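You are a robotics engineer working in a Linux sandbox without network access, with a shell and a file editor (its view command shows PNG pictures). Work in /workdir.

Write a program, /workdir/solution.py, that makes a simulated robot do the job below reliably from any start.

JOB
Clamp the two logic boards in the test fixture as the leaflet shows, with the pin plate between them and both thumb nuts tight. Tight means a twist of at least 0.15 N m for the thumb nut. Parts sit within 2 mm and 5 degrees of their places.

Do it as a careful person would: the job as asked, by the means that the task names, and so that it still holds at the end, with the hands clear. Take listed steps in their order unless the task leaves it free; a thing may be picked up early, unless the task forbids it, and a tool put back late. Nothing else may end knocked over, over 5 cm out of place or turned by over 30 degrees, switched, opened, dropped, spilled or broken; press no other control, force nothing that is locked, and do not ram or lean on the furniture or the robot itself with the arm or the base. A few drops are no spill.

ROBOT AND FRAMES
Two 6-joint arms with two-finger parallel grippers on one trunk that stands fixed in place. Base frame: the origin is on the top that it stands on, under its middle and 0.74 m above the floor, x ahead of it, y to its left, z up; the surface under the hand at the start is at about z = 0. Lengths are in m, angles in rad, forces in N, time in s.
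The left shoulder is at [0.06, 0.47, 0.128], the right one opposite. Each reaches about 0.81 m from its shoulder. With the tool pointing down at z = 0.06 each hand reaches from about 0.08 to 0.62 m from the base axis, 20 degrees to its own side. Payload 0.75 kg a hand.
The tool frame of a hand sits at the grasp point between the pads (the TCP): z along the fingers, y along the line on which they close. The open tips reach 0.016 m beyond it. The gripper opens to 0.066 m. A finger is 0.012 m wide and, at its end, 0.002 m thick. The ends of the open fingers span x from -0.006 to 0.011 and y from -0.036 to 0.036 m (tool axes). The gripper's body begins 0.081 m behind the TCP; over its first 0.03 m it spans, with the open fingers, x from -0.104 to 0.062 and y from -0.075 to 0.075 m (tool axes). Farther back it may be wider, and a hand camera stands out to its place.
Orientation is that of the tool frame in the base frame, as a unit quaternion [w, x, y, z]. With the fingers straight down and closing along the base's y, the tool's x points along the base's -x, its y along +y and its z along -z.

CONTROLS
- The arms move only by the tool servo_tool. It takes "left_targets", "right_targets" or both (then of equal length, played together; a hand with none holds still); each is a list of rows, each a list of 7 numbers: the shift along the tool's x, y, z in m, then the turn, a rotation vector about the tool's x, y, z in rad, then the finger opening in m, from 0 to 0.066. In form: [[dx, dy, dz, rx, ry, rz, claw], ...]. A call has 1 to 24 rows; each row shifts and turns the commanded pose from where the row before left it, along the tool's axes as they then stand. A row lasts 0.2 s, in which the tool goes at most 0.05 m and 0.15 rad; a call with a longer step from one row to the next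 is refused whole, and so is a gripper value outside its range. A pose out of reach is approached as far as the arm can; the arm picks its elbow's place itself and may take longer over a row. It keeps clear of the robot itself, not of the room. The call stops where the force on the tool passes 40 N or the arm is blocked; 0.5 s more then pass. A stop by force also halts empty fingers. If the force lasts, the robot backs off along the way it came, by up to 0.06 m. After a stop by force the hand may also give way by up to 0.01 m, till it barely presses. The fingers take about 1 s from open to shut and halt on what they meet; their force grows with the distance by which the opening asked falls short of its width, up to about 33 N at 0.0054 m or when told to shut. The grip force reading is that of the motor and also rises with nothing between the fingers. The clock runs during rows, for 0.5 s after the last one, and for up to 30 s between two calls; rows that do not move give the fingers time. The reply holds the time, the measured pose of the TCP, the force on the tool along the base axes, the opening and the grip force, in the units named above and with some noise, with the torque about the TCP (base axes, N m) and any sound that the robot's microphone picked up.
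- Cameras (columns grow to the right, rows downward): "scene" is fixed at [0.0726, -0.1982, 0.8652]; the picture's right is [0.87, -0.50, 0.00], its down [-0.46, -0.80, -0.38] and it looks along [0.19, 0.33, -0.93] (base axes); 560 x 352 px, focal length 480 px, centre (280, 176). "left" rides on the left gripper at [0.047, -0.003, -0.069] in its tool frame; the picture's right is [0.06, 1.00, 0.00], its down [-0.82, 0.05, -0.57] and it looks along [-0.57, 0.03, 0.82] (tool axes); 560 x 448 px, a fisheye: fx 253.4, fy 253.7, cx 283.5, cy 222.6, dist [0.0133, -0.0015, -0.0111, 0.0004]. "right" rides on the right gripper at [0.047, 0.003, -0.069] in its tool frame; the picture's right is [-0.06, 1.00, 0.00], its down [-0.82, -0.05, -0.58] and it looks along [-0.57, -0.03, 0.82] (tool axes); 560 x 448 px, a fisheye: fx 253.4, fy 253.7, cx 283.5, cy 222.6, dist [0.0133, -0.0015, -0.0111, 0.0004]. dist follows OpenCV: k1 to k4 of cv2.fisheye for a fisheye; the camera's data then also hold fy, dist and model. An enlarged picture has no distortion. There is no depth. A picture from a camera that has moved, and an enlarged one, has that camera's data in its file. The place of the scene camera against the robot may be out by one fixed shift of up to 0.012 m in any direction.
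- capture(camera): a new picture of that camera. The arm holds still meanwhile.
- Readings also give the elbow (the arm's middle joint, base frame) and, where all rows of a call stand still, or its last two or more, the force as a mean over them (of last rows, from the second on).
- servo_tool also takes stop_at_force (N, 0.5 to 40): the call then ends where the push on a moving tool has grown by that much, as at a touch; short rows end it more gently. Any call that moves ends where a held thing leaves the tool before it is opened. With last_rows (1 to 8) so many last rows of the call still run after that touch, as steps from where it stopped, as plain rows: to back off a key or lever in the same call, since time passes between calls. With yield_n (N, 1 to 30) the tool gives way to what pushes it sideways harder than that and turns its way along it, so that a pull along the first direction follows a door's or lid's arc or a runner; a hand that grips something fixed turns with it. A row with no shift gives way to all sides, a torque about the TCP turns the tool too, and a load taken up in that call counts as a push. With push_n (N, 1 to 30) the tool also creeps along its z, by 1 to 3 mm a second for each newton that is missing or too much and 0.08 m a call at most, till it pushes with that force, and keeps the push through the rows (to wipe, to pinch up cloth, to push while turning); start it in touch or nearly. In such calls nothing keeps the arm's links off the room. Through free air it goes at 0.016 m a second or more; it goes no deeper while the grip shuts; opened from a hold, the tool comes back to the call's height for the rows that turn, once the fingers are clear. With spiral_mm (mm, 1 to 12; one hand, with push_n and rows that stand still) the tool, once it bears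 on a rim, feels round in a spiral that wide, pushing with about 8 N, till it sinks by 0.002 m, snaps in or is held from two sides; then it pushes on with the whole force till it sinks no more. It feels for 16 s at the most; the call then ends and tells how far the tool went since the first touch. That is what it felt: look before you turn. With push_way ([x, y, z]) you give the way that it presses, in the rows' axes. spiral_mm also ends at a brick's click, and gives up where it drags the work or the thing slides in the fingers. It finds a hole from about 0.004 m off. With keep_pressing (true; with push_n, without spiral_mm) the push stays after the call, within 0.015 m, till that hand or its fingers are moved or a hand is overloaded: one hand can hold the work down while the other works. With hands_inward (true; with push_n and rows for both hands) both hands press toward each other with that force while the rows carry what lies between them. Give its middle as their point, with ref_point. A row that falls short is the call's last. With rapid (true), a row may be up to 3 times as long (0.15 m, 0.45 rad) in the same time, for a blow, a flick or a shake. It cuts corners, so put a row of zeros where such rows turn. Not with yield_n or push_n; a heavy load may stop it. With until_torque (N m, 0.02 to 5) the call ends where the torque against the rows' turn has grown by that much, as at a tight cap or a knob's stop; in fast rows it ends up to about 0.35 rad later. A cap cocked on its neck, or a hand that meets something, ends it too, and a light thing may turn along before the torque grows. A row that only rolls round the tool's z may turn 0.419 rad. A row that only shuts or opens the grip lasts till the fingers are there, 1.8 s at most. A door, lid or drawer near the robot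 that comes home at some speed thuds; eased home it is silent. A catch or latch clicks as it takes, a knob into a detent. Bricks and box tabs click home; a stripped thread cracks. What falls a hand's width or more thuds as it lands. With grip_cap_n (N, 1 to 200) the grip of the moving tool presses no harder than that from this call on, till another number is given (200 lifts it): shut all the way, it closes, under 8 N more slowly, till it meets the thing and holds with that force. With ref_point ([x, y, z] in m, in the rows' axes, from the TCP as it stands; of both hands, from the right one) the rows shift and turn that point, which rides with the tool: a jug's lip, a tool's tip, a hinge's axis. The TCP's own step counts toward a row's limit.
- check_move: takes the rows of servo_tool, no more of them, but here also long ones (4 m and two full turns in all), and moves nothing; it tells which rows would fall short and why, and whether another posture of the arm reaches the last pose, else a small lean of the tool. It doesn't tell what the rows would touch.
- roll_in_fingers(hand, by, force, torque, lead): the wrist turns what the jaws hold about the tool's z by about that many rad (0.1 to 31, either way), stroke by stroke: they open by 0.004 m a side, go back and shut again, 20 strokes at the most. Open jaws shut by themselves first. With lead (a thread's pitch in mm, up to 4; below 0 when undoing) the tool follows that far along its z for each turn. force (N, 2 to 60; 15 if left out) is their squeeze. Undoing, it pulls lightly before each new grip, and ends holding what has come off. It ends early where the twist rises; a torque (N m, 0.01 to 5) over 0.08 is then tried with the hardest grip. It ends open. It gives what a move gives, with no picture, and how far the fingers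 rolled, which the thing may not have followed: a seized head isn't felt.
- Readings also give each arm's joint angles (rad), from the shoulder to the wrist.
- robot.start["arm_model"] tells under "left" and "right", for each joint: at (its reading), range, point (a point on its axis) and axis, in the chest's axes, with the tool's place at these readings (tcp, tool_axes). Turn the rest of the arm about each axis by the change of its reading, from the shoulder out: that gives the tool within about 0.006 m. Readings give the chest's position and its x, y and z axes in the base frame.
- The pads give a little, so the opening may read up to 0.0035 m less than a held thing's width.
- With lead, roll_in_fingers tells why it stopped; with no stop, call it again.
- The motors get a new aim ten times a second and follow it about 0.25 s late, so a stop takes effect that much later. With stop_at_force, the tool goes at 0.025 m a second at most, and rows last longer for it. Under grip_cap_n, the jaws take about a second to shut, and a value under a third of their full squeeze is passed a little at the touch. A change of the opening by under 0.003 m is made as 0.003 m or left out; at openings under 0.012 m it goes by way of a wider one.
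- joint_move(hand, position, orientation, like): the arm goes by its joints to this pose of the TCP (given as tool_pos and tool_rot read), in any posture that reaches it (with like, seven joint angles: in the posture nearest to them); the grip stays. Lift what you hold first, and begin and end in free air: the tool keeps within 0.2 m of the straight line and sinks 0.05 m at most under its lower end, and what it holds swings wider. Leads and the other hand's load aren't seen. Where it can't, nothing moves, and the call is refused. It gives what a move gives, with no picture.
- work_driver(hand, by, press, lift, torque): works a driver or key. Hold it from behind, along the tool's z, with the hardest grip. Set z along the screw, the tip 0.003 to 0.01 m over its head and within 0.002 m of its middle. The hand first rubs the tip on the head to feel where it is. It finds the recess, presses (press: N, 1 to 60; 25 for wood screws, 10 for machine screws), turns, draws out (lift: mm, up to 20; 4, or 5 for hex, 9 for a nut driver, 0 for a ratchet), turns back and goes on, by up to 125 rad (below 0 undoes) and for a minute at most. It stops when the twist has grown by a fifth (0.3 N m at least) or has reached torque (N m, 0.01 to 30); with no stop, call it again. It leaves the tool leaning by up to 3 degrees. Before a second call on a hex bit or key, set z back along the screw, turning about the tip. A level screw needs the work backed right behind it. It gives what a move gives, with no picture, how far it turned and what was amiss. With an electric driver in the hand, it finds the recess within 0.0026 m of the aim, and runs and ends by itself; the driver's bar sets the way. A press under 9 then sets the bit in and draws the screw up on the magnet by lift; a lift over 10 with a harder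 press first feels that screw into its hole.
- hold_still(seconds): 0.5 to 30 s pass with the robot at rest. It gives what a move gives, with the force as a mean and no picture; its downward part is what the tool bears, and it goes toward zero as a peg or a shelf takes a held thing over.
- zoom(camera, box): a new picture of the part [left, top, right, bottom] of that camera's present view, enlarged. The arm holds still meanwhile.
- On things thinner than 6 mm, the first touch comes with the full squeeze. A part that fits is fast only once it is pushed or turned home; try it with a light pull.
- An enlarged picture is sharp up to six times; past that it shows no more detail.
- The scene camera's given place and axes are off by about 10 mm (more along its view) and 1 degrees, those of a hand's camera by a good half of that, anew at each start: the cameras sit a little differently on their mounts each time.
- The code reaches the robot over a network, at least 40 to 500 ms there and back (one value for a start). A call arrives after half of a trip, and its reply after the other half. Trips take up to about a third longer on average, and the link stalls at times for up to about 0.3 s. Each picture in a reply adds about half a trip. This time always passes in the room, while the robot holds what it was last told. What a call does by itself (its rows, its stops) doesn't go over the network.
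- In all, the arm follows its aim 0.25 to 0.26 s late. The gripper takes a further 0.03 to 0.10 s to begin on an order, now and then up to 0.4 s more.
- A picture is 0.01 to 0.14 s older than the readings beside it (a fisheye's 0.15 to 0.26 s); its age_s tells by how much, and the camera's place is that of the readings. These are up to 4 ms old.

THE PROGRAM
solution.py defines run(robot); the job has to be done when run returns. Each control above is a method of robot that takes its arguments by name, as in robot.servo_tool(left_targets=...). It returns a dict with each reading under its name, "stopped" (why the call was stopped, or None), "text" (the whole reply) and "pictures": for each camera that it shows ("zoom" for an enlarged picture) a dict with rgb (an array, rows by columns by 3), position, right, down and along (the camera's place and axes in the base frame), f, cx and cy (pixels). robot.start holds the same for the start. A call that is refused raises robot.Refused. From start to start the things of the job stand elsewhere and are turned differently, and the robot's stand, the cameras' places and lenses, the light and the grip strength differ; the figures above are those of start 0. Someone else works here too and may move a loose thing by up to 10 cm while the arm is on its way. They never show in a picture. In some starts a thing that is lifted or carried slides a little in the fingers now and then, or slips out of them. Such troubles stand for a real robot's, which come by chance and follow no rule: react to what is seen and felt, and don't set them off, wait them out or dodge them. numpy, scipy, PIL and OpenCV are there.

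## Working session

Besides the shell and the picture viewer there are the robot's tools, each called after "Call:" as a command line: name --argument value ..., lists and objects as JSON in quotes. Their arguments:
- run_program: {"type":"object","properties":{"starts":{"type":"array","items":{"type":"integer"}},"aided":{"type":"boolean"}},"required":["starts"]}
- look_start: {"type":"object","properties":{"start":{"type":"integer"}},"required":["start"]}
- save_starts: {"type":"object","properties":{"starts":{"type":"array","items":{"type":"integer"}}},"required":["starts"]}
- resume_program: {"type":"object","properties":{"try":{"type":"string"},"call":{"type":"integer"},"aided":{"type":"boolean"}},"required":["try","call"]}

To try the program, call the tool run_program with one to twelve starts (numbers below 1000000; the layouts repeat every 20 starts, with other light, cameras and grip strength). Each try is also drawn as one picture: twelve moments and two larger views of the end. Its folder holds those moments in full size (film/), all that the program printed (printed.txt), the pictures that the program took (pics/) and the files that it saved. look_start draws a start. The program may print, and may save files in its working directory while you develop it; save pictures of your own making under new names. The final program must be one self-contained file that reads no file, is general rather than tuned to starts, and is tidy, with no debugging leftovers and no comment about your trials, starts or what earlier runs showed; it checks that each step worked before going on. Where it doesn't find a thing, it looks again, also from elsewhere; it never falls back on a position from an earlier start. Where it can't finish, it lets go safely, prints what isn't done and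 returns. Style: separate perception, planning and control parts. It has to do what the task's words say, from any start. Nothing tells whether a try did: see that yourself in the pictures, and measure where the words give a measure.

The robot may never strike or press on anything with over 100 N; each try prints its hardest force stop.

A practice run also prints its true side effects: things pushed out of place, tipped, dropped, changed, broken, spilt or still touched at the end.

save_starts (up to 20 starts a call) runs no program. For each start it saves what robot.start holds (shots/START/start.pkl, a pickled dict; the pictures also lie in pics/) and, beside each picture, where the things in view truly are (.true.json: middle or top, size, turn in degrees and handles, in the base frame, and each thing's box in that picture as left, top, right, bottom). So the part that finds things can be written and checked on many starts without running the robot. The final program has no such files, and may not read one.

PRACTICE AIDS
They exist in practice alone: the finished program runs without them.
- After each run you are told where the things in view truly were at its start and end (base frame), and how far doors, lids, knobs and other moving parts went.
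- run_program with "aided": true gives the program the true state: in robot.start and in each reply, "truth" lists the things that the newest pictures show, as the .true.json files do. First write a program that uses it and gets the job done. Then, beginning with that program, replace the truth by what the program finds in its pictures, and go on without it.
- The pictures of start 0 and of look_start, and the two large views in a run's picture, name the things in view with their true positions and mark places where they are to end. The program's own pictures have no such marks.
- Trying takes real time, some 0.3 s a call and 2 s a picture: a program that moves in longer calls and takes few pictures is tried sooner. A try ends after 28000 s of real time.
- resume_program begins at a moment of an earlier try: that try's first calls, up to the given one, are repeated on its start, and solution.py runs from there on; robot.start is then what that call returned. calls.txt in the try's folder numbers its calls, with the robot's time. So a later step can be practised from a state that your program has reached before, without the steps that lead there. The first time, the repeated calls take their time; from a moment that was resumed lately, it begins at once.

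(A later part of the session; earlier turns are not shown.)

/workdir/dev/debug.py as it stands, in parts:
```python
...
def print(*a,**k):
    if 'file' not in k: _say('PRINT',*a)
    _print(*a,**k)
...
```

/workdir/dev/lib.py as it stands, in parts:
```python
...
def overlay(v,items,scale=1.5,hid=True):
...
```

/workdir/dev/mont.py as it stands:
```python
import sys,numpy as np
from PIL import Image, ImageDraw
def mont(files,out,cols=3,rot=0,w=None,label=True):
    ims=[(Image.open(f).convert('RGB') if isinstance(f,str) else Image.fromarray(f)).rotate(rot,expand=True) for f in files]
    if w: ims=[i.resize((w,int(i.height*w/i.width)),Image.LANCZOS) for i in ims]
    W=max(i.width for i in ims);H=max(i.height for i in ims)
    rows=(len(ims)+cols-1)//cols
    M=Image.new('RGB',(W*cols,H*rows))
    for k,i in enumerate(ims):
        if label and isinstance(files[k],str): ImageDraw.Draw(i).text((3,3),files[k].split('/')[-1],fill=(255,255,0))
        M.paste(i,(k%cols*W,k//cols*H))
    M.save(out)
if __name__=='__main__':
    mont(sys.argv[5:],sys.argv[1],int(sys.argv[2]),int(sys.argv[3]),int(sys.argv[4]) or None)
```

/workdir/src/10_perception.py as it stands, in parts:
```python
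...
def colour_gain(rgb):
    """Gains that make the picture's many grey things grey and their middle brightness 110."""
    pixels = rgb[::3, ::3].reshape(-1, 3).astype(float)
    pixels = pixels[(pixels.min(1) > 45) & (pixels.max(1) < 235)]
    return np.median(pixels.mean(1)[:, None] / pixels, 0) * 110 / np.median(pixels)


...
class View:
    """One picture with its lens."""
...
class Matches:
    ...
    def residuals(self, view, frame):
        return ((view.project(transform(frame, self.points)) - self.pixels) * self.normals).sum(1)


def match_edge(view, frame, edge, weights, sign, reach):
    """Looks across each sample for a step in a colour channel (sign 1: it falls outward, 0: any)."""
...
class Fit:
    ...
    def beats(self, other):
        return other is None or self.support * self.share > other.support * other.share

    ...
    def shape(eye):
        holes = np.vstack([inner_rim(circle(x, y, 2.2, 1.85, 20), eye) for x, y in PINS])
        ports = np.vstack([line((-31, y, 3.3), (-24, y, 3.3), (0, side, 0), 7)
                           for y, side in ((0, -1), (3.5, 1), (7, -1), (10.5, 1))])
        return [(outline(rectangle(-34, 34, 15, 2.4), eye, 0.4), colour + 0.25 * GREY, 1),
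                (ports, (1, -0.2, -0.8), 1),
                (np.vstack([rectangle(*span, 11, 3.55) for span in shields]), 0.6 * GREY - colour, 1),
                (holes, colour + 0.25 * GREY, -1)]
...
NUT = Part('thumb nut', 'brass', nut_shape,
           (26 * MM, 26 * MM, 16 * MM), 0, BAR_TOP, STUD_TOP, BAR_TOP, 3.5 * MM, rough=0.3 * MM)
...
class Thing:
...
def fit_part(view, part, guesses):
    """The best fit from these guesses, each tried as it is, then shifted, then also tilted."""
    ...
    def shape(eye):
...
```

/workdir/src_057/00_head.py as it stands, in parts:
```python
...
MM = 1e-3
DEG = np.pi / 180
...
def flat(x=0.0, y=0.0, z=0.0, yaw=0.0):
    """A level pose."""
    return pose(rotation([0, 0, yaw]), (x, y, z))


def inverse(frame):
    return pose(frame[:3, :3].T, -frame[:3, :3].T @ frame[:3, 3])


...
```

View /workdir/pics/a.png

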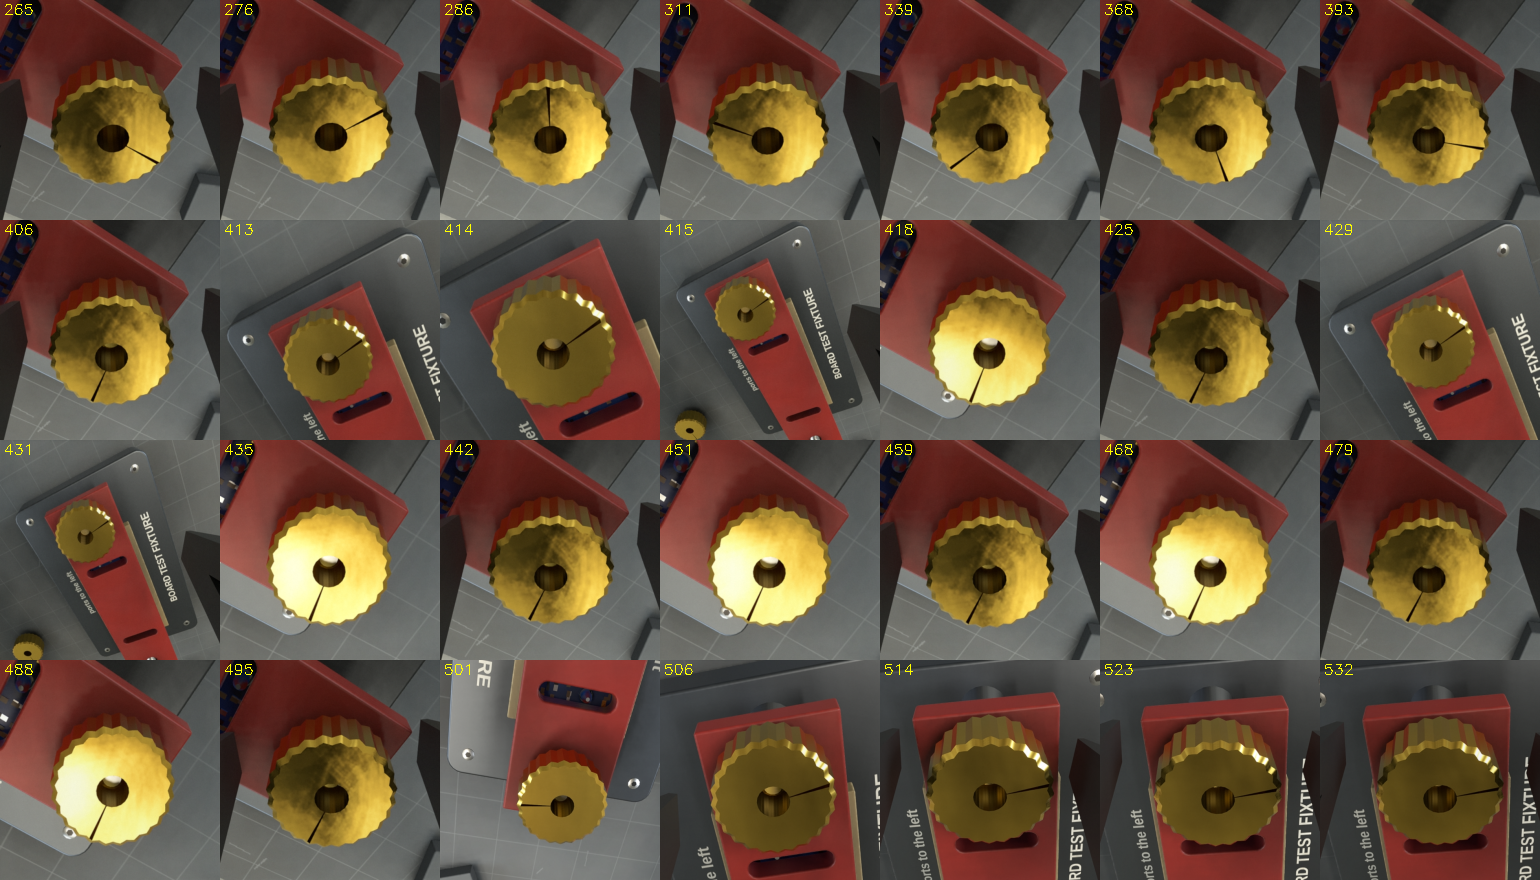

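```bash
cd /workdir && cat src/10_perception.py
```

```text
# ======================================================================================
# Perception: pictures, and fitting the edges of a known shape to them
# ======================================================================================

GREY = np.ones(3) / 3
TINTS = {'green': (-0.6, 1.0, -0.4), 'blue': (-0.7, -0.3, 1.0), 'beige': (0.7, 0.3, -1.0),
         'red': (1.0, -0.8, -0.2), 'brass': (0.05, 0.85, -0.85)}


def colour_gain(rgb):
    """Gains that make the picture's many grey things grey and their middle brightness 110."""
    pixels = rgb[::3, ::3].reshape(-1, 3).astype(float)
    pixels = pixels[(pixels.min(1) > 45) & (pixels.max(1) < 235)]
    return np.median(pixels.mean(1)[:, None] / pixels, 0) * 110 / np.median(pixels)


def sample(image, pixels):
    pixels = np.clip(pixels, -1e4, 1e4).astype(np.float32)
    return cv2.remap(image, pixels[..., 0], pixels[..., 1], cv2.INTER_CUBIC,
                     borderMode=cv2.BORDER_REPLICATE)


class View:
    """One picture with its lens."""

    def __init__(self, picture, gain):
        self.rgb = (picture['rgb'] * gain).astype(np.float32)
        self.size = np.array(self.rgb.shape[1::-1])
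        self.focal = np.array([picture['f'], picture.get('fy', picture['f'])])
        self.centre = np.array([picture['cx'], picture['cy']]) - 0.5
        self.fisheye = picture['dist'] if picture.get('model') == 'fisheye' else None
        axes = np.column_stack([picture['right'], picture['down'], picture['along']])
        self.given = pose(Rotation.from_matrix(axes).as_matrix(), picture['position'])
        self.hidden = np.zeros(self.rgb.shape[:2], np.uint8)
        self._channels = {}

    def project(self, points):
        if self.fisheye is None:
            return points[..., :2] / np.maximum(points[..., 2:], 1e-4) * self.focal + self.centre
        radius = np.hypot(points[..., 0], points[..., 1]) + 1e-12
        angle = np.arctan2(radius, points[..., 2])
        bent = angle * (1 + sum(k * angle ** (2 * i + 2) for i, k in enumerate(self.fisheye)))
        return points[..., :2] * (bent / radius)[..., None] * self.focal + self.centre

    def box_round(self, points):
        """The square within the picture that comes nearest to holding these points."""
        pixels = np.clip(self.project(points), 0, self.size)
        low, high = pixels.min(0), pixels.max(0)
        half = np.clip((high - low).max() / 2, 40, self.size.min() / 2)
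        middle = np.clip((low + high) / 2, half, self.size - half)
        return [int(value) for value in (*(middle - half), *(middle + half))]

    def channel(self, weights):
        key = tuple(weights)
        if key not in self._channels:
            self._channels[key] = cv2.GaussianBlur(self.rgb @ np.float32(weights), (0, 0), 0.8)
        return self._channels[key]

    def hide(self, points, below=255):
        """Marks the convex hull of these points (camera frame) as hiding all below a height (mm)."""
        hull = cv2.convexHull(np.clip(self.project(points), -3000, 3000).astype(np.int32))
        self.hidden = np.maximum(self.hidden, cv2.fillConvexPoly(np.zeros_like(self.hidden), hull, int(below)))

    def shows(self, pixels, heights=0):
        inside = ((pixels > 3) & (pixels < self.size - 4)).all(-1)
        if self.fisheye is not None:
            inside &= np.linalg.norm((pixels - self.centre) / self.focal, axis=-1) < 1.06
        column, row = np.moveaxis(np.clip(pixels, 0, self.size - 1).astype(int), -1, 0)
        return inside & (self.hidden[row, column] <= np.maximum(heights, 0))

    def unwarp(self, image, plane, xs, ys):
        """The image laid onto the z = 0 plane of a frame (rows along y), and where that is seen."""
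        x, y = np.meshgrid(xs, ys)
        pixels = self.project(transform(plane, np.dstack([x, y, 0 * x])))
        return sample(image, pixels), self.shows(pixels)


# An edge is an array of samples, each a point, the edge's direction there and its outward
# direction. Shapes are drawn in mm.

def line(start, end, outward, count):
    start, end = np.array(start, float), np.array(end, float)
    share = ((np.arange(count) + 0.5) / count)[:, None]
    along = (end - start) / np.linalg.norm(end - start)
    return np.stack([start + share * (end - start), np.tile(along, (count, 1)),
                     np.tile(outward, (count, 1))], 1)


def rectangle(x0, x1, half, z, spacing=2.0):
    nx, ny = (max(3, int(length / spacing)) for length in (x1 - x0, 2 * half))
    return np.vstack([line((x0 + 1, y, z), (x1 - 1, y, z), (0, np.sign(y), 0), nx) for y in (-half, half)]
                     + [line((x, 1 - half, z), (x, half - 1, z), (side, 0, 0), ny)
                        for x, side in ((x0, -1), (x1, 1))])


def circle(x, y, z, radius, count=16):
    angle = np.arange(count) * 2 * np.pi / count
    outward = np.column_stack([np.cos(angle), np.sin(angle), 0 * angle])
    return np.stack([(x, y, z) + radius * outward, outward[:, [1, 0, 2]] * (-1, 1, 0), outward], 1)


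def flanks(x, y, z0, z1, radius, eye, count):
    """The two outlines of an upright cylinder."""
    towards = eye[:2] - (x, y)
    middle = np.arctan2(towards[1], towards[0])
    spread = np.arccos(min(radius / np.hypot(*towards), 1))
    sides = [np.array([np.cos(a), np.sin(a), 0]) for a in (middle - spread, middle + spread)]
    return np.vstack([line((x, y, z0) + radius * s, (x, y, z1) + radius * s, s, count) for s in sides])


def faces(edge, eye):
    """Which samples have their outward side turned to the eye."""
    return ((eye - edge[:, 0]) * edge[:, 2]).sum(1) > 0


def outline(edge, eye, foot):
    """The outline of an upright wall: its foot where it faces the eye, else its top."""
    edge = edge.copy()
    edge[faces(edge, eye), 0, 2] = foot
    return edge


def inner_rim(edge, eye):
    """The part of a hole's rim behind which the hole's wall is not seen."""
    return edge[faces(edge, eye)]


@dataclass
class Matches:
    """Model points, the pixels where they were found and the direction in which that counts."""
    points: np.ndarray
    pixels: np.ndarray
    normals: np.ndarray
    sought: int

    @staticmethod
    def join(groups):
        groups = [Matches(np.zeros((0, 3)), np.zeros((0, 2)), np.zeros((0, 2)), 0)] + list(groups)
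        return Matches(*(np.vstack([getattr(g, name) for g in groups])
                         for name in ('points', 'pixels', 'normals')), sum(g.sought for g in groups))

    def residuals(self, view, frame):
        return ((view.project(transform(frame, self.points)) - self.pixels) * self.normals).sum(1)


def match_edge(view, frame, edge, weights, sign, reach):
    """Looks across each sample for a step in a colour channel (sign 1: it falls outward, 0: any)."""
    points = edge[:, 0] * MM
    pixels = view.project(transform(frame, points))
    seen = view.shows(pixels, edge[:, 0, 2])
    if not seen.any():
        return Matches.join([])
    edge, points, pixels = edge[seen], points[seen], pixels[seen]
    along, outward = (view.project(transform(frame, points + 1e-4 * edge[:, k])) - pixels for k in (1, 2))
    along /= np.linalg.norm(along, axis=1)[:, None] + 1e-12
    normals = along[:, ::-1] * (1, -1)
    normals *= np.where((normals * outward).sum(1) < 0, -1, 1)[:, None]
    offsets = np.arange(-reach - 1, reach + 1.01, 0.5)
    across = pixels[:, None] + offsets[:, None] * normals[:, None]
    profile = sum(sample(view.channel(weights), across + k * along[:, None]) for k in (-1, 0, 1)) / 3
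    step = profile[:, :-2] - profile[:, 2:]
    step, offsets = (step * sign if sign else np.abs(step)), offsets[1:-1]
    best = 1 + np.argmax((step * (1 - 0.4 * (offsets / reach) ** 2))[:, 1:-1], 1)
    before, peak, after = (step[np.arange(len(best)), best + k] for k in (-1, 0, 1))
    shift = 0.25 * (before - after) / np.minimum(before - 2 * peak + after, -1e-6)
    found = (peak > 2.5) & (np.abs(shift) < 0.75)
    pixels = pixels + normals * (offsets[best] + shift)[:, None]
    return Matches(points[found], pixels[found], normals[found], len(points))


def best_shift(view, frame, groups, xs, ys, zs):
    """The pose, shifted by one of these steps (mm), in which a shape's edges show the most contrast."""
    shifts = np.stack(np.meshgrid(xs, ys, zs), -1).reshape(-1, 1, 3)
    score = np.zeros(len(shifts))
    for edge, weights, sign in groups:
        edge = edge[::len(edge) // 60 + 1]
        outside, inside = (view.project(transform(frame, (edge[:, 0] + k * edge[:, 2] + shifts) * MM))
                           for k in (0.7, -0.7))
        step = sample(view.channel(weights), inside) - sample(view.channel(weights), outside)
        step = step * sign if sign else np.abs(step)
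        score += (np.clip(step, -10, 25) * (view.shows(outside) & view.shows(inside))).sum(1)
    return frame @ pose(place=shifts[np.argmax(score), 0] * MM)


def spread(shift, tilt, yaw=5 * DEG):
    """How far a pose may be out along and about its three axes."""
    return np.array([shift, shift, shift, tilt, tilt, yaw])


def solve_pose(view, frame, matches, tolerance, prior, slack):
    """The pose that best explains the matches, held loosely to a prior one."""
    for _ in range(4):
        residuals = matches.residuals(view, frame)
        jacobian = np.column_stack([(matches.residuals(view, frame @ nudge(1e-6 * axis)) - residuals) / 1e-6
                                    for axis in np.eye(6)])
        pull, step = difference(frame, prior), np.zeros(6)
        for _ in range(4):
            weight = 1 / (1 + ((residuals + jacobian @ step) / tolerance) ** 2) ** 2 / tolerance ** 2
            step = np.linalg.solve((jacobian.T * weight) @ jacobian + np.diag(slack ** -2.0),
                                   pull / slack ** 2 - jacobian.T @ (weight * residuals))
        frame = frame @ nudge(step)
    return frame


@dataclass
class Fit:
    frame: np.ndarray       # the thing in the camera's frame
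    support: int            # samples that lie on an edge
    in_view: int

    @property
    def share(self):
        return self.support / max(self.in_view, 1)

    def beats(self, other):
        return other is None or self.support * self.share > other.support * other.share

    def holds(self, support=60):
        return self.support >= support and self.share > 0.6


def fit_shape(view, shape, guess, reach, slack=(20 * MM, 8 * DEG), rough=0.0, landmarks=None):
    """Pulls a shape onto a picture, from a guess that may be `reach` out.

    shape(eye) lists (edge, channel weights, sign). `rough` is how uneven the true edges are.
    """
    frame, slack = guess, spread(*slack)
    scale = view.focal[0] / max(guess[2, 3], 0.04)
    finest = max(2.5, 3 * rough * scale)
    reaches = [max(reach * scale, finest)]
    while reaches[-1] > finest:
        reaches.append(max(finest, 0.6 * reaches[-1]))
    for pixels in reaches + [finest]:
        eye = inverse(frame)[:3, 3] / MM
        groups = [match_edge(view, frame, *group, np.ceil(pixels)) for group in shape(eye)]
        matches = Matches.join(groups + ([landmarks] if landmarks else []))
        frame = solve_pose(view, frame, matches, 0.3 * pixels, guess, slack)
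    support = int((np.abs(matches.residuals(view, frame)) < 0.4 * finest).sum())
    return Fit(frame, support, matches.sought)


# --------------------------------------------------------------------------------------
# The fingers, which tell where a hand's camera really sits
# --------------------------------------------------------------------------------------

TIP_REACH = 15.1 * MM       # from the TCP to the fingers' ends
TIP_MIDDLE = 3.9 * MM       # the middle of their ends along the tool's x


def finger_corners(opening, side):
    """Front and back corner of a finger's end, and points up its outer and its back edge (mm)."""
    corners = np.array([(8.85, 0, 15.0), (-0.97, 0, 15.1), (8.85, 2.2, 15.0),
                        (12.8, 10.06, -4), (-13.7, 3.55, -20)])
    return (corners + (0, opening / MM / 2, 0)) * (1, side, 1)


def finger_edges(opening):
    edges = []
    for side in (-1, 1):
        front, back, outer, up_outer, up_back = finger_corners(opening, side)
        for start, end, outward in ((front, back, (0, -side, 0)), (outer, up_outer, (1, 0, 1)),
                                    (back, up_back, (0, -side, 0))):
            edges.append(line(start + 0.1 * (end - start), end + 0.1 * (start - end), outward, 18))
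    return np.vstack(edges)


def find_tool(view, guess, opening):
    """The tool's frame as its own camera sees it, from the outline of the fingers."""
    groups, steps = [(finger_edges(opening), GREY, -1)], np.arange(-14, 14.1)
    view.hidden[:] = 0
    return fit_shape(view, lambda eye: groups, best_shift(view, guess, groups, steps, steps, 1.5 * steps),
                     1.5 * MM, slack=(5 * MM, 0.25 * DEG, 0.25 * DEG))


def hide_fingers(view, tool, opening):
    for side in (-1, 1):
        front, back, outer, up_outer, up_back = finger_corners(opening - 2 * MM, side)
        corners = [front + (1, 0, 1), back, outer + (1, 0, 1), up_back, 2 * up_back - back,
                   outer + 2.6 * (up_outer - outer) + (1, 0, 0), up_back + (0, side * 60, -20)]
        view.hide(transform(tool, np.array(corners) * MM))


# --------------------------------------------------------------------------------------
# The loose parts
# --------------------------------------------------------------------------------------

PINS = ((-27, -8), (27, 3))
STUD_X = 52
BORE = (0.1, 0.9, 0)        # the channel weights in which a nut's bore shows best


def board_shape(tint, shields):
    colour = np.array(TINTS[tint])

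    def shape(eye):
        holes = np.vstack([inner_rim(circle(x, y, 2.2, 1.85, 20), eye) for x, y in PINS])
        ports = np.vstack([line((-31, y, 3.3), (-24, y, 3.3), (0, side, 0), 7)
                           for y, side in ((0, -1), (3.5, 1), (7, -1), (10.5, 1))])
        return [(outline(rectangle(-34, 34, 15, 2.4), eye, 0.4), colour + 0.25 * GREY, 1),
                (ports, (1, -0.2, -0.8), 1),
                (np.vstack([rectangle(*span, 11, 3.55) for span in shields]), 0.6 * GREY - colour, 1),
                (holes, colour + 0.25 * GREY, -1)]
    return shape


def plate_shape(eye):
    colour = np.array(TINTS['beige']) + 0.3 * GREY
    return [(outline(rectangle(-38, 38, 19, 5.9), eye, 0.2), colour, 1),
            (rectangle(-37, -34, 9, 6.1, 1.0), GREY, -1),
            (np.vstack([circle(x, y, 5.9, 1.83) for x, y in PINS]), colour, -1)]


def bar_shape(eye):
    colour = np.array(TINTS['red'])
    cuts = [circle(x, 0, 7.9, 3.6, 24) for x in (-STUD_X, STUD_X)]
    cuts += [line((x + side * 2.7, -8, 7.9), (x + side * 2.7, 8, 7.9), (side, 0, 0), 10)
             for x in (-27, 27) for side in (-1, 1)]
    return [(outline(rectangle(-64, 64, 16, 7.9), eye, 0.2), colour, 1),
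            (inner_rim(np.vstack(cuts), eye), colour, -1)]


def nut_shape(eye, low=4.8, top=15.05):
    rim = outline(circle(0, 0, top, 12.65, 96), eye, low)
    if np.hypot(*eye[:2]) > 0.25 * eye[2]:
< truncated lines 325-339 >
...0, 6.5, 14, 12.85, eye, 14), flanks(0, 0, 0.5, 4, 7.3, eye, 4)])
    beside = edge[:, :1] + 0.2 * edge[:, 2:]
    x, y, z = np.moveaxis(beside + np.linspace(-30, 30, 80)[:, None] * (beside - eye) / np.linalg.norm(eye), 2, 0)
    sees_nut = ((z > 0) & (z < 15.5) & (np.hypot(x, y) < np.where(z < 4.5, 7.3, 12.2))).any(1)
    groups = [(edge[~sees_nut], TINTS['brass'], 1)]
    if abs(eye[2] - 8) > 0.35 * np.linalg.norm(eye):
        groups.append((circle(0, 0, 16 * (eye[2] > 8), 3.32, 24), BORE, -1))
    return [(edge @ lying[:3, :3].T + np.outer((1, 0, 0), lying[:3, 3]), *look) for edge, *look in groups]


@dataclass(frozen=True)
class Part:
    name: str
    tint: str
    shape: object
    size: tuple             # length, width and height
    turns: int              # in how many ways round it looks the same; 0 for a round thing
    seat: float             # height of its underside in the fixture
    guide_top: float        # height of the tips of the pins or studs that take it
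    ledge: float            # height of what lies under the fingers there
    grip_height: float      # height of the fingers' ends over its underside
    rough: float = 0.0
    fallen: bool = False


DECK, PLATE_TOP, PIN_TOP, BAR_TOP, STUD_TOP = np.array([20.35, 37.8, 46.8, 49.6, 57.6]) * MM
GREEN = Part('green logic board', 'green', board_shape('green', ((-20, -2), (2, 20))),
             (68 * MM, 30 * MM, 3.6 * MM), 1, 28.0 * MM, PIN_TOP, DECK, -4.0 * MM)
PLATE = Part('pin plate', 'beige', plate_shape,
             (76 * MM, 38 * MM, 6 * MM), 1, 31.8 * MM, PIN_TOP, DECK, -3.5 * MM)
BLUE = Part('blue logic board', 'blue', board_shape('blue', ((-20, 8), (11, 20))),
            (68 * MM, 30 * MM, 3.6 * MM), 1, 37.8 * MM, PIN_TOP, PLATE_TOP, -2.5 * MM)
BAR = Part('pressure bar', 'red', bar_shape,
           (128 * MM, 32 * MM, 8 * MM), 2, 41.6 * MM, STUD_TOP, PLATE_TOP, -1.5 * MM)
NUT = Part('thumb nut', 'brass', nut_shape,
           (26 * MM, 26 * MM, 16 * MM), 0, BAR_TOP, STUD_TOP, BAR_TOP, 3.5 * MM, rough=0.3 * MM)
UPTURNED_NUT = replace(NUT, shape=upturned_nut_shape, seat=0.0, fallen=True)
NUT_ON_EDGE = replace(UPTURNED_NUT, shape=nut_on_edge_shape, size=(26 * MM,) * 3, turns=1, grip_height=6 * MM)
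BLOCK = Part("fixture's block", 'beige', None, (62 * MM, 24 * MM, 28 * MM), 2, 0, 0, 0, 0)


@dataclass(eq=False)
class Thing:
    part: Part
    frame: np.ndarray

    def lies_like(self, other, leeway):
        return (self.part is other.part and apart(self.frame, other.frame) < leeway
                and np.linalg.norm(difference(self.frame, other.frame)[3:]) < 15 * DEG)


def hull(part, margin=0.0):
    """The corners of a prism round a part."""
    length, width, height = part.size
    corners = list(product((-1, 1), repeat=2)) if part.turns else circle(0, 0, 0, 1.02)[:, 0, :2]
    return np.array([(x * (length / 2 + margin), y * (width / 2 + margin), z)
                     for x, y in corners for z in (0, height)])


def pad_for(part):
    """The pad on which a flat part is laid out."""
    return replace(part, name='pad', size=(0.65 * part.size[0], 0.65 * part.size[1], 8 * MM))


def middle_of(part, frame):
    return transform(frame, (0, 0, part.size[2] / 2))


def facing(part, frame, like):
    """Of the poses in which a part looks the same, the one that is turned most like another."""
    turn = wrap(yaw_of(like) - yaw_of(frame))
    return frame @ flat(yaw=turn - wrap(turn, 2 * np.pi / part.turns) if part.turns else turn)


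def colour_masks(rgb, tint):
    """Where a colour shows, allowing for glare on metal and for beige that the light bleaches."""
    red, green, blue = np.moveaxis(np.maximum(rgb, 1), -1, 0)
    yellow = (red < 1.55 * green) & (red > 0.93 * green)
    if tint == 'red':
        return [(red > 1.5 * green) & (green < 1.35 * blue) & (red - green > 25)]
    if tint == 'beige':
        yellow &= green < 1.8 * blue
        return [yellow & (green > 1.1 * blue) & (green > 85) & (red - blue > 25),
                yellow & (green > 1.02 * blue) & (green > 140)]
    mask = {'green': (green > 1.2 * red) & (green > 1.1 * blue) & (green - red > 12),
            'blue': (blue > 1.22 * red) & (blue > 1.12 * green) & (blue - red > 18),
            'brass': yellow & (green > 1.65 * blue) & (green - blue > 18)}[tint]
    glare = rgb.min(2) > 1.55 * np.median(green[green > 1] if green.max() > 1 else green)
    return [mask | glare & (cv2.dilate(mask.astype(np.uint8), np.ones((13, 13))) > 0), mask]


def spot(view, ground, part, extent, on_edge=False):
    """Level poses, in the frame `ground`, of the patches that have the part's colour and size.

    A flat part that stands on edge may show as a mere strip, and two nuts side by side as one patch.
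    """
    def misfit(*sides):
        narrow = np.log(width / min(sides)) * (0 if on_edge else 0.6 if part.tint == 'brass' else 1)
        return max(abs(np.log(max(sides) / length)), np.log(min(sides) / width), narrow)

    length, width, height = part.size
    cell, gaps = 1.0 * MM, 7 if part.tint in ('green', 'blue') else 3
    xs, ys = (np.arange(low, high, cell) for low, high in extent)
    rgb, seen = view.unwarp(view.rgb, ground @ flat(z=0.8 * height), xs, ys)
    patches = []
    for mask in colour_masks(rgb * seen[..., None], part.tint):
        mask = cv2.morphologyEx(mask.astype(np.uint8), cv2.MORPH_CLOSE, np.ones((gaps, gaps)))
        for contour in cv2.findContours(mask, cv2.RETR_EXTERNAL, cv2.CHAIN_APPROX_SIMPLE)[0]:
            (column, row), sides, angle = cv2.minAreaRect(contour)
            long, short = (max(sides) + 1) * cell, (min(sides) + 1) * cell
            yaw = wrap((angle + 90 * (sides[0] < sides[1])) * DEG, np.pi)
            frame = flat(xs[0] + column * cell, ys[0] + row * cell, 0, yaw)
            if misfit(long, short) < 0.45:
                patches.append((misfit(long, short), frame))
            elif part.tint == 'brass' and misfit(long / 2, short) < 0.45:
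                patches += [(misfit(long / 2, short) + 0.1, frame @ flat(x=side * long / 4)) for side in (-1, 1)]
    found = []
    for _, frame in sorted(patches, key=lambda patch: patch[0]):
        if all(apart(frame, other) > width / 2 for other in found):
            found.append(frame)
    return found


def fit_part(view, part, guesses):
    """The best fit from these guesses, each tried as it is, then shifted, then also tilted."""
    best, steps = None, np.arange(-10, 10.1)
    for attempt, tilt in enumerate([(0, 0), (0, 0), (22, 0), (-22, 0), (0, 22), (0, -22)]):
        for guess in guesses:
            frame = tilted(guess, tilt, part.size[2])
            if attempt:
                frame = best_shift(view, frame, part.shape(inverse(frame)[:3, 3] / MM), steps, steps, (0, -4, 4))
            fit = fit_shape(view, part.shape, frame, (5 if attempt else 2.5) * MM, rough=part.rough)
            best = fit if fit.beats(best) else best
        if best.holds() and best.share > 0.8:
            break
    if part is NUT_ON_EDGE:     # it looks the same however far it has rolled
        _, y, z = guesses[0][:3, 2] @ best.frame[:3, :3]
        best.frame = tilted(best.frame, (np.arctan2(-y, z) / DEG, 0), part.size[2] / 2)
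    return best


def find_part(view, part, guess):
    """A part near a level guess. It may lie higher, tilted or end for end."""
    patches = spot(view, guess, part, ((-0.09, 0.09), (-0.09, 0.09)))
    if not patches:
        return None
    patch = guess @ min(patches, key=lambda frame: np.hypot(*frame[:2, 3]))
    eye_height = inverse(patch)[2, 3]
    guesses = [pose(patch[:3, :3], patch[:3, 3] * (1 - rise / eye_height)) @ flat(yaw=yaw * DEG)
               for rise, yaw in product((0, 35 * MM), range(0, 360, 30) if part is NUT_ON_EDGE else [0])]
    fit = fit_part(view, part, guesses)
    if part.turns == 1:
        turned = fit_part(view, part, [fit.frame @ flat(yaw=np.pi)])
        fit = turned if turned.beats(fit) else fit
    return fit if fit.holds() else None


def shows_mark(view, frame):
    """Whether the dark line on a nut's top is seen."""
    rings = np.array([circle(0, 0, 16, radius, 360)[:, 0] for radius in range(5, 11)])
    shade = sample(view.channel(BORE), view.project(transform(frame, rings * MM))).mean(0)
    return (shade < 0.88 * np.minimum(np.roll(shade, 10), np.roll(shade, -10))).any()


def find_nut(view, guess):
    """A nut near a level guess, whichever way up: the part that stands for that way, and its fit or None."""
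    for part, most_tilt in ((NUT, 50 * DEG), (UPTURNED_NUT, 25 * DEG), (NUT_ON_EDGE, 25 * DEG)):
        fit = find_part(view, part, guess)
        if fit and tilt_of(inverse(guess) @ fit.frame) < most_tilt and (part.fallen or shows_mark(view, fit.frame)):
            return part, fit
    return NUT, None


# --------------------------------------------------------------------------------------
# The fixture
# --------------------------------------------------------------------------------------

def block_shape(eye):
    return [(outline(rectangle(-31.05, 31.05, 12.1, 27.85), eye, 20.2), TINTS['beige'], 1)]


def fixture_shape(covered):
    """The fixture's edges that stay in sight with these parts on it."""
    def shape(eye):
        screws = [(x, y) for x in (-58, 58) for y in (-32, 32)]
        groups = [(np.vstack([circle(x, y, 20.4, 2.24, 12) for x, y in screws]), GREY, 1),
                  (np.vstack([circle(x, y, 20.7, 0.8, 6) for x, y in screws]), GREY, -1)]
        if not covered:
            groups += block_shape(eye)
        if BAR not in covered:
            groups.append((np.vstack([circle(x, 0, 41.6, 7.03, 32) for x in (-STUD_X, STUD_X)]), GREY, 0))
        return groups + [(np.vstack([circle(x, 0, 57.6, 2.02, 16) for x in (-STUD_X, STUD_X)]), GREY, 0)]
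    return shape


class Lettering:
    """The lettering on the fixture's deck, learnt from one picture and found again in others."""
    CELL = 0.2 * MM
    XS, YS = np.arange(-50, 50, 0.2) * MM, np.arange(-42, 42, 0.2) * MM
    HALF = (25, 18)

    def __init__(self, view, frame):
        image, seen = self._deck(view, frame)
        self.patches = []
        for y, span in ((-29, 30), (27, 15)):
            for x in range(-span, span + 1, 5):
                column, row = np.searchsorted(self.XS, x * MM), np.searchsorted(self.YS, y * MM)
                window = self._window(column, row, 0)
                if seen[window].all() and image[window].std() > 6:
                    self.patches.append((column, row, image[window]))

    @classmethod
    def _deck(cls, view, frame):
        image, seen = view.unwarp(view.channel(GREY), frame @ flat(z=DECK), cls.XS, cls.YS)
        return cv2.GaussianBlur(image, (0, 0), 1.2), seen

    @classmethod
    def _window(cls, column, row, margin):
        wide, high = cls.HALF[0] + margin, cls.HALF[1] + margin
        return slice(row - high, row + high + 1), slice(column - wide, column + wide + 1)

    @classmethod
    def reads_forward(cls, view, frame):
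        """Whether the longer line lies at -y, as it does when the frame is the right way round."""
        image, _ = cls._deck(view, frame)
        ends = (np.abs(cls.XS) > 22 * MM) & (np.abs(cls.XS) < 33 * MM)
        near, far = (np.median(image[np.abs(cls.YS - y) < 2 * MM][:, ends].std(1)) for y in (-29 * MM, 29 * MM))
        return near > far

    def match(self, view, frame, reach):
        image, seen = self._deck(view, frame)
        margin = int(1.5 * reach / self.CELL)
        points, targets, sought = [], [], 0
        for column, row, patch in self.patches:
            lines = np.flatnonzero(seen[self._window(column, row, 0)].all(1))
            if len(lines) < 0.6 * len(patch):
                continue
            sought += 1
            around = image[self._window(column, row, margin)][lines[0]:lines[-1] + 1 + 2 * margin]
            score = cv2.matchTemplate(around, patch[lines[0]:lines[-1] + 1], cv2.TM_CCOEFF_NORMED)
            j, i = np.unravel_index(np.argmax(score), score.shape)
            if score[j, i] < 0.7 or min(i, j) == 0 or max(i, j) == 2 * margin:
                continue
            shift = [k - margin + 0.5 * (a - c) / min(a - 2 * b + c, -1e-9)
                     for k, (a, b, c) in ((i, score[j, i - 1:i + 2]), (j, score[j - 1:j + 2, i]))]
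            points.append((self.XS[column], self.YS[row], DECK))
            targets.append(np.add(points[-1], np.r_[shift, 0] * self.CELL))
        points, targets = np.reshape(points, (-1, 3)), np.reshape(targets, (-1, 3))
        pixels = view.project(transform(frame, targets))
        copies = 4
        return Matches(np.repeat(points, copies, 0), np.repeat(pixels, copies, 0),
                       np.tile(np.eye(2), (len(points) * copies // 2, 1)), sought * copies)


def acquire_fixture(view, guess):
    """The bare fixture, from a rough pose that may be tilted and the wrong way round."""
    best, shape, steps = None, fixture_shape(()), np.arange(-3, 3.1, 0.5)
    for tilt in sorted(product((0, -3.5, 3.5, -7, 7), repeat=2), key=np.linalg.norm)[:21]:
        frame = fit_shape(view, block_shape, tilted(guess, tilt, DECK), 5 * MM, (30 * MM, 0.4 * DEG)).frame
        frame = best_shift(view, frame, shape(inverse(frame)[:3, 3] / MM), steps, steps, 3 * steps)
        fit = fit_shape(view, shape, frame, 2 * MM)
        if best is None or fit.share > best.share:
            best = fit
        if best.share > 0.85:
            break
    turn = 0 if Lettering.reads_forward(view, best.frame) else np.pi
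    return fit_shape(view, shape, best.frame @ flat(yaw=turn), 1 * MM)


def topmost(placed):
    """The flat part that lies uppermost in the fixture, or None."""
    return next((thing.part for thing in placed[::-1] if thing.part.turns), None)


def track_fixture(view, lettering, guess, placed, tilt):
    """The fixture with these things on it, from a pose that is right to some millimetres and about this tilt."""
    shape, top = fixture_shape([thing.part for thing in placed]), topmost(placed)
    eye = inverse(guess)[:3, 3] / MM
    groups = shape(eye)
    if top is not None:
        seat = np.array([(0, 0, top.seat / MM), (0, 0, 0), (0, 0, 0)])
        groups += [(edge + seat, *look) for edge, *look in top.shape(eye - seat[0])]
    hidden, best, steps = view.hidden, None, np.arange(-9, 9.1)
    for yaw, rise in product((0, 1.5, -1.5), (0, 3, -3)):
        view.hidden = hidden
        frame = best_shift(view, guess @ flat(z=rise * MM, yaw=yaw * DEG), groups, steps, steps, 0)
        for thing in placed:
            height = thing.frame[2, 3] + thing.part.size[2]
            view.hide(transform(frame @ thing.frame, hull(thing.part, 1 * MM)), height / MM)
        for reach in (2.5 * MM, 1.2 * MM):
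            fit = fit_shape(view, shape, frame, reach, (6 * MM, tilt), landmarks=lettering.match(view, frame, reach))
            frame = fit.frame
        best = fit if fit.beats(best) else best
        if best.holds(25) and best.share > 0.85:
            break
    return best
```

```bash
cd /workdir && cat dev/lib.py dev/debug.py dev/guard.py; cat runs/058_start103009/pics/425_zoom.json; ls dev
```

```text
import sys,pickle,json,glob,os
sys.path.insert(0,'/workdir/dev')
for f in sorted(glob.glob('/workdir/src/[0-9]*.py')): exec(compile(open(f).read(),f,'exec'))
from mont import mont
np.set_printoptions(suppress=True,linewidth=170,precision=2)
def toolpose(r,h):
    q=r[h+'_tool_rot'];return pose(Rotation.from_quat([q[1],q[2],q[3],q[0]]).as_matrix(),r[h+'_tool_pos'])
def overlay(v,items,scale=1.5,hid=True):
    img=np.clip(v.rgb,0,255)
    if hid: img=np.where(v.hidden[...,None]>0,img*.8+[30,0,0],img)
    img=cv2.resize(np.clip(img,0,255).astype(np.uint8),None,fx=scale,fy=scale,interpolation=cv2.INTER_CUBIC)
    for shape,T in items:
        for e in shape(inverse(T)[:3,3]/MM):
            for p in v.project(transform(T,e[0][:,0]*MM)):
                if np.all(np.abs(p)<1e4): cv2.circle(img,tuple(int(round(((c+.5)*scale-.5)*16)) for c in p),12,(255,0,255),-1,cv2.LINE_AA,4)
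    return img
def d6(a,b): return difference(a,b)/np.repeat([MM,DEG],3)
PARTS={p.name:p for p in (GREEN,PLATE,BLUE,BAR,NUT)}
PARTS.update({'thumb nut S':NUT_ON_EDGE,'thumb nut D':UPTURNED_NUT})
class Run:
    def __init__(s,name):
        s.pics,s.log,s.calls,s.moves=pickle.load(open(f'/workdir/runs/{name}/log.pkl','rb'))
    def pic(s,k):
        p,g=s.pics[k];return View({**p,'rgb':cv2.imdecode(p['png'],1)},g)
    def view(s,i):
        e=s.log[i];v=s.pic(e[1]);v.hidden=cv2.imdecode(e[2],0) if e[2][1]==80 else 255*np.unpackbits(e[2])[:v.hidden.size].reshape(v.hidden.shape).copy();return v
    def shape(s,i):
        e=s.log[i]
        if e[0]=='fit_part': return PARTS[e[3][0]].shape
        if e[0]=='find_tool': return lambda eye:[(finger_edges(e[3][1]),GREY,1)]
        if e[0]=='track_fixture': return fixture_shape([PARTS[n if isinstance(n,str) else n[0]] for n in e[3][2]])
        return fixture_shape(())
    def img(s,i,scale=1,hid=True):
        e=s.log[i];im=overlay(s.view(i),[(s.shape(j),f[5][0]) for j,f in enumerate(s.log) if f[1]==e[1] and j<=i],scale,hid)
        cv2.putText(im,f'#{i} {e[5][2]:.2f} {e[6][-30:]}',(3,14),0,.5,(255,255,0));return im
# ---- development logger (not part of the final program) ----
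import pickle as _pickle, traceback as _tb, inspect as _inspect
_LOG=[];_PICS=[];_N=[0];_OUT=open('trace.txt','w')
np.set_printoptions(suppress=True,precision=1,linewidth=200)
def _say(*a): print(*a,file=_OUT,flush=True)
def _d6(a,b): return difference(a,b)/np.repeat([MM,DEG],3)
def _where(): return '/'.join(f.function for f in _inspect.stack(0)[2:7][::-1] if not f.function.startswith(('_','<','w_','persist','move','mount')))
_REPLAY=None
_CALLS=[];_MOVES=[]
def _pack(r): return {**{k:v for k,v in r.items() if k not in('pictures','truth')},'pictures':{c:{**{k:v for k,v in p.items() if k!='rgb'},'png':cv2.imencode('.png',np.asarray(p['rgb'],np.uint8))[1]} for c,p in r.get('pictures',{}).items()}}
def _unpack(r): return {**r,'pictures':{c:{**p,'rgb':cv2.imdecode(p['png'],1)} for c,p in r['pictures'].items()}}
class _Proxy:
    def __init__(s,r):
        s.r=r;s.Refused=r.Refused;s.old=[]
        if _REPLAY:
            calls=_pickle.load(open(f'/workdir/runs/{_REPLAY[0]}/log.pkl','rb'))[2];s.start=_unpack(calls[0][2]);s.old=calls[1:_REPLAY[1]+1]
        else: s.start=r.start
        _CALLS.append(('start',{},_pack(s.start)))
    def __getattr__(s,n):
        def w_(**k):
            if s.old:
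                e=s.old.pop(0);assert e[0]==n,(e[0],n,_N[0]);out=_unpack(e[2])
                if not s.old: _say('=========== live')
            else:
                try: out=getattr(s.r,n)(**k)
                except s.Refused as e: _say('REFUSED',n,e);raise
            _N[0]+=1;_CALLS.append((n,k,_pack(out)))
            extra=[l for l in out['text'].split('\n') if not l.startswith(('chest','left_','right_','clock','left joints','right joints'))]
            if n not in('servo_tool','zoom','capture','joint_move'):
                h=k.get('hand','left');_say(f'[{_N[0]}]',n,k,'->',extra,[out.get(h+x) for x in('_tool_pos','_ft_force','_moment','_grip_width','_joint angles')],out.get('clock'))
            elif n in('servo_tool','joint_move') and extra: _say(f'[{_N[0]}]  TEXT',extra)
            return out
        return w_
_vi=View.__init__
def _view_init(s,picture,gain):
    _vi(s,picture,gain);s.k=len(_PICS);s.call=_N[0]
    ps=_CALLS[-1][2]['pictures'];_PICS.append((next((p for p in ps.values() if np.array_equal(p['position'],picture['position'])),None),gain))
View.__init__=_view_init
def _wrap(name):
    f=globals()[name]
    def w_(view,*a,**k):
        hid=cv2.imencode('.png',view.hidden)[1];out=f(view,*a,**k)
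        args=[(x.name+('' if not x.fallen else ' S' if x.turns else ' D')) if isinstance(x,Part) else [(p.part.name,p.frame) for p in x] if isinstance(x,(list,tuple)) and len(x) and isinstance(x[0],Thing) else list(x) if isinstance(x,list) else x.patches if isinstance(x,Lettering) else x for x in a]
        guess=a[1][0] if name=='fit_part' else next(x for x in a if isinstance(x,np.ndarray))
        _LOG.append((name,view.k,hid,args,k,(out.frame,out.support,out.share),_where()))
        _say(f'  #{len(_LOG)-1} pic{view.k}@{view.call} {_where()}:{name} {args[0] if name=="fit_part" else ""} {_d6(guess,out.frame)} n={out.support} share={out.share:.2f}')
        return out
    globals()[name]=w_
for _n in ('fit_part','track_fixture','acquire_fixture','find_tool'): _wrap(_n)
_go=Arm.go
def _go2(s,target,*a,**k):
    r0=s.reading;q0=s.joints
    try:
        _go(s,target,*a,**k);_MOVES.append((s.side,_where(),q0,s.chain.solve(target),s.chain.follow(s.command,s.joints),s.joints,np.hypot(*(s.reading[:2,3]-s.chain.shoulder[:2])),s.reading,target,k.get('free',True),s.force))
    finally: _say(f'[{_N[0]}] {s.side[0]} {_where()} step {gap(r0,target)[:3]*1e3} miss {gap(target,s.reading)[:3]*1e3} F {s.force} p {s.pressing:.1f} w {s.width*1e3:.1f}')
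Arm.go=_go2
_so=Arm.set_opening
def _so2(s,*a,**k):
    _so(s,*a,**k);_say(f'[{_N[0]}] {s.side[0]} opening {a} -> {s.width*1e3:.1f} g {_CALLS[-1][2][s.side+"_grasp_force"]} F {s.force}')
Arm.set_opening=_so2
_sight=Bench.sight
def _sight2(s,hand,part,*a,**k):
    f=_sight(s,hand,part,*a,**k);rel=inverse(hand.fixture)@f
    _say(f'  == {part.name} in fixture {rel[:3,3]*1e3} tilt {rel[:2,2]/DEG} yaw {yaw_of(rel)/DEG:.1f} | fixture {hand.fixture[:3,3]*1e3} {yaw_of(hand.fixture)/DEG:.1f} lean {rotation_vector(hand.lean)/DEG} | in hand {(inverse(hand.tool)@f)[:3,3]*1e3}')
    return f
Bench.sight=_sight2
_roll=Arm.roll
def _roll2(s,angle,*a,**k):
    out=_roll(s,angle,*a,**k)
    _say(f'[{_N[0]}] {s.side[0]} {_where()} roll {angle:.2f} -> q6 {s.wrist:.2f} twist {s.twist:.3f} pos {s.reading[:3,3]*1e3} F {s.force} w {s.width*1e3:.1f}');return out
Arm.roll=_roll2
_follow=Bench.follow
def _follow2(s,hand,part,*a,**k):
    f=_follow(hand,part,*a,**k);rel=inverse(hand.fixture)@f
    if 'sight' not in _where(): _say(f'  -- {part.name} in fixture {rel[:3,3]*1e3} tilt {rel[:2,2]/DEG} | in hand {(inverse(hand.tool)@f)[:3,3]*1e3}')
    return f
Bench.follow=_follow2
_print=print
def print(*a,**k):
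    if 'file' not in k: _say('PRINT',*a)
    _print(*a,**k)
_run=run
def run(robot):
    try: _run(_Proxy(robot))
    except BaseException: _say(_tb.format_exc());raise
    finally: _pickle.dump((_PICS,_LOG,_CALLS,_MOVES),open('log.pkl','wb'))
_cs=choose_shove
def choose_shove(plan,things,earlier):
    w=_cs(plan,things,earlier);f=plan.thing.frame
    _say('WAY',f'len {w.length*1e3:.0f} open {w.opening*1e3:.0f} cost {w.cost*1e3:.1f}',f[:3,:3].T@w.way*10,'near',[(inverse(f)@t.frame)[:2,3]*1e3 for t in things if apart(t.frame,f)<.07]);return w
# ---- development: ends a try that takes too many pictures ----
class _Enough(Exception): pass
_look=Hand.look
def _look2(s,*a,**k):
    if len(_PICS)>_MOST_PICS: raise _Enough
    return _look(s,*a,**k)
Hand.look=_look2
_MOST_PICS=330
_run3=run
def run(robot):
    try: _run3(robot)
    except _Enough: print('GUARD: too many pictures')
{"position": [0.2944, -0.0506, 0.1417], "right": [0.4886, -0.8723, -0.0203], "down": [-0.7174, -0.4149, 0.5596], "along": [-0.4966, -0.2588, -0.8285], "f": 1019.0, "cx": 255.1, "cy": 406.4, "age_s": 0.191}a7.py
a7b.py
a7c.py
a8.py
acq.pkl
acq_res.pkl
acq_v1.py
acq_v2.py
acqshow.py
acqstat.py
around.py
ba0.py
ba1.py
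ba2.py
ba3.py
ba4.py
ba5.py
ba6.py
bands.py
barturn.py
base.py
beside.py
build.sh
core.py
debug.py
drift.py
e1.pkl
exp1.py
exp2.py
exp3.py
exp4.py
exp5.py
exp6.py
f0.pkl
fallen.py
far.py
firstplan.py
fixposes.pkl
fixposes2.pkl
fpstat.py
guard.py
inject.py
kin.py
kinematics.py
lagplot.py
leaf.py
lib.py
logpics.py
mark.pkl
markstat.py
mixed.py
mont.py
nutstat.py
ov.py
partposes.pkl
place.py
plot.py
recall.py
recheck.py
refit.py
rollplan.py
runpics.py
show.py
src_028
src_v1
t1.py
t2.py
t3.py
t4.py
tfstat.py
tight.sh
toolstat.py
topple.py
tr.sh
whygrip.py
```

```bash
cd /workdir && sed -n 320,342p src/10_perception.py && cat > dev/dark.py <<'E'
from lib import *
R='/workdir/runs/058_start103009/pics/'
def load(R,k,name='zoom'):
    d=json.load(open(f'{R}{k:03d}_{name}.json'));d['rgb']=cv2.imread(f'{R}{k:03d}_{name}.png')[...,::-1].copy();return d
gain=colour_gain(load(R,0,'right')['rgb'])
if __name__=='__main__':
  ims=[]
  for k in [265,286,339,393,406,418,425,442,459,479,495]:
    v=View(load(R,k),gain)
    # guess: centre of the picture at the nut's height
    ray=v.given[:3,:3]@np.r_[(v.size/2-v.centre)/v.focal,1]
    best=None
    for dist in (.078,.084,.09,.096,.104):
        p=v.given[:3,3]+ray/np.linalg.norm(ray)*dist
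        g=inverse(v.given)@flat(p[0],p[1],p[2]-.008)
        f=fit_part(v,NUT,[g])
        if f.beats(best): best=f
    eye=inverse(best.frame)[:3,3]/MM
    per=[]
    for g in NUT.shape(eye):
        m=match_edge(v,best.frame,*g,np.ceil(3*.3e-3*v.focal[0]/best.frame[2,3]))
        per.append((int((np.abs(m.residuals(v,best.frame))<.4*3*.3e-3*v.focal[0]/best.frame[2,3]).sum()),m.sought))
    print(k,best.support,round(best.share,2),(v.given@best.frame)[:3,3]*1e3,(v.given@best.frame)[:2,2]/DEG,per)
    if k in (393,406,425,495): ims.append(overlay(v,[(NUT.shape,best.frame)],.9))
  cv2.imwrite('/workdir/pics/a.png',np.hstack(ims)[...,::-1])
E
cd dev && python3 dark.py
```

```text
def nut_shape(eye, low=4.8, top=15.05):
    rim = outline(circle(0, 0, top, 12.65, 96), eye, low)
    if np.hypot(*eye[:2]) > 0.25 * eye[2]:
        rim = np.vstack([rim, flanks(0, 0, low + 1.2, top - 1.05, 12.93, eye, 12)])
    return [(rim, TINTS['brass'], 1), (circle(0, 0, 16, 3.32, 48), BORE, -1)]


def upturned_nut_shape(eye):
    return nut_shape(eye, 0.95, 11.2)


def nut_on_edge_shape(eye):
    """The outline of wheel and collar, and the bore if it shows. The nut's top faces along x."""
    lying = pose(rotation([0, np.pi / 2, 0]), (-10.25, 0, 12.8))
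    eye = transform(inverse(lying), eye)
    rims = [circle(0, 0, z, radius, 64) + np.outer((0, 0, 1), (0, 0, way))
            for z, radius, way in ((15.5, 12.2, 1), (4.5, 12.2, -1), (0, 7.3, -1))]
    edge = np.vstack(rims + [flanks(0, 0, 6.5, 14, 12.85, eye, 14), flanks(0, 0, 0.5, 4, 7.3, eye, 4)])
    beside = edge[:, :1] + 0.2 * edge[:, 2:]
    x, y, z = np.moveaxis(beside + np.linspace(-30, 30, 80)[:, None] * (beside - eye) / np.linalg.norm(eye), 2, 0)
    sees_nut = ((z > 0) & (z < 15.5) & (np.hypot(x, y) < np.where(z < 4.5, 7.3, 12.2))).any(1)
265 125 0.74 [259.16 -70.81  61.12] [-0.9  -1.63] [(73, 120), (48, 48)]
286 133 0.79 [258.78 -71.08  59.53] [-0.94 -1.84] [(83, 120), (48, 48)]
339 124 0.74 [258.08 -71.    57.55] [-0.72 -1.93] [(76, 120), (48, 48)]
393 112 0.67 [257.94 -71.07  56.72] [-1.21 -2.82] [(67, 120), (44, 48)]
406 109 0.65 [258.17 -70.98  55.93] [-1.09 -2.59] [(63, 120), (43, 48)]
418 126 0.75 [257.   -71.49  54.16] [1.9  0.79] [(68, 120), (43, 48)]
425 118 0.7 [258.21 -71.22  56.07] [-1.22 -2.7 ] [(72, 120), (45, 48)]
442 116 0.69 [257.86 -71.48  56.08] [-1.17 -2.03] [(72, 120), (44, 48)]
459 116 0.69 [257.68 -71.18  55.81] [-0.96 -2.09] [(73, 120), (43, 48)]
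479 105 0.62 [253.14 -73.48  49.81] [ 5.53 -1.65] [(58, 120), (31, 48)]
495 111 0.66 [257.75 -71.37  56.19] [-1.14 -2.2 ] [(67, 120), (44, 48)]
```

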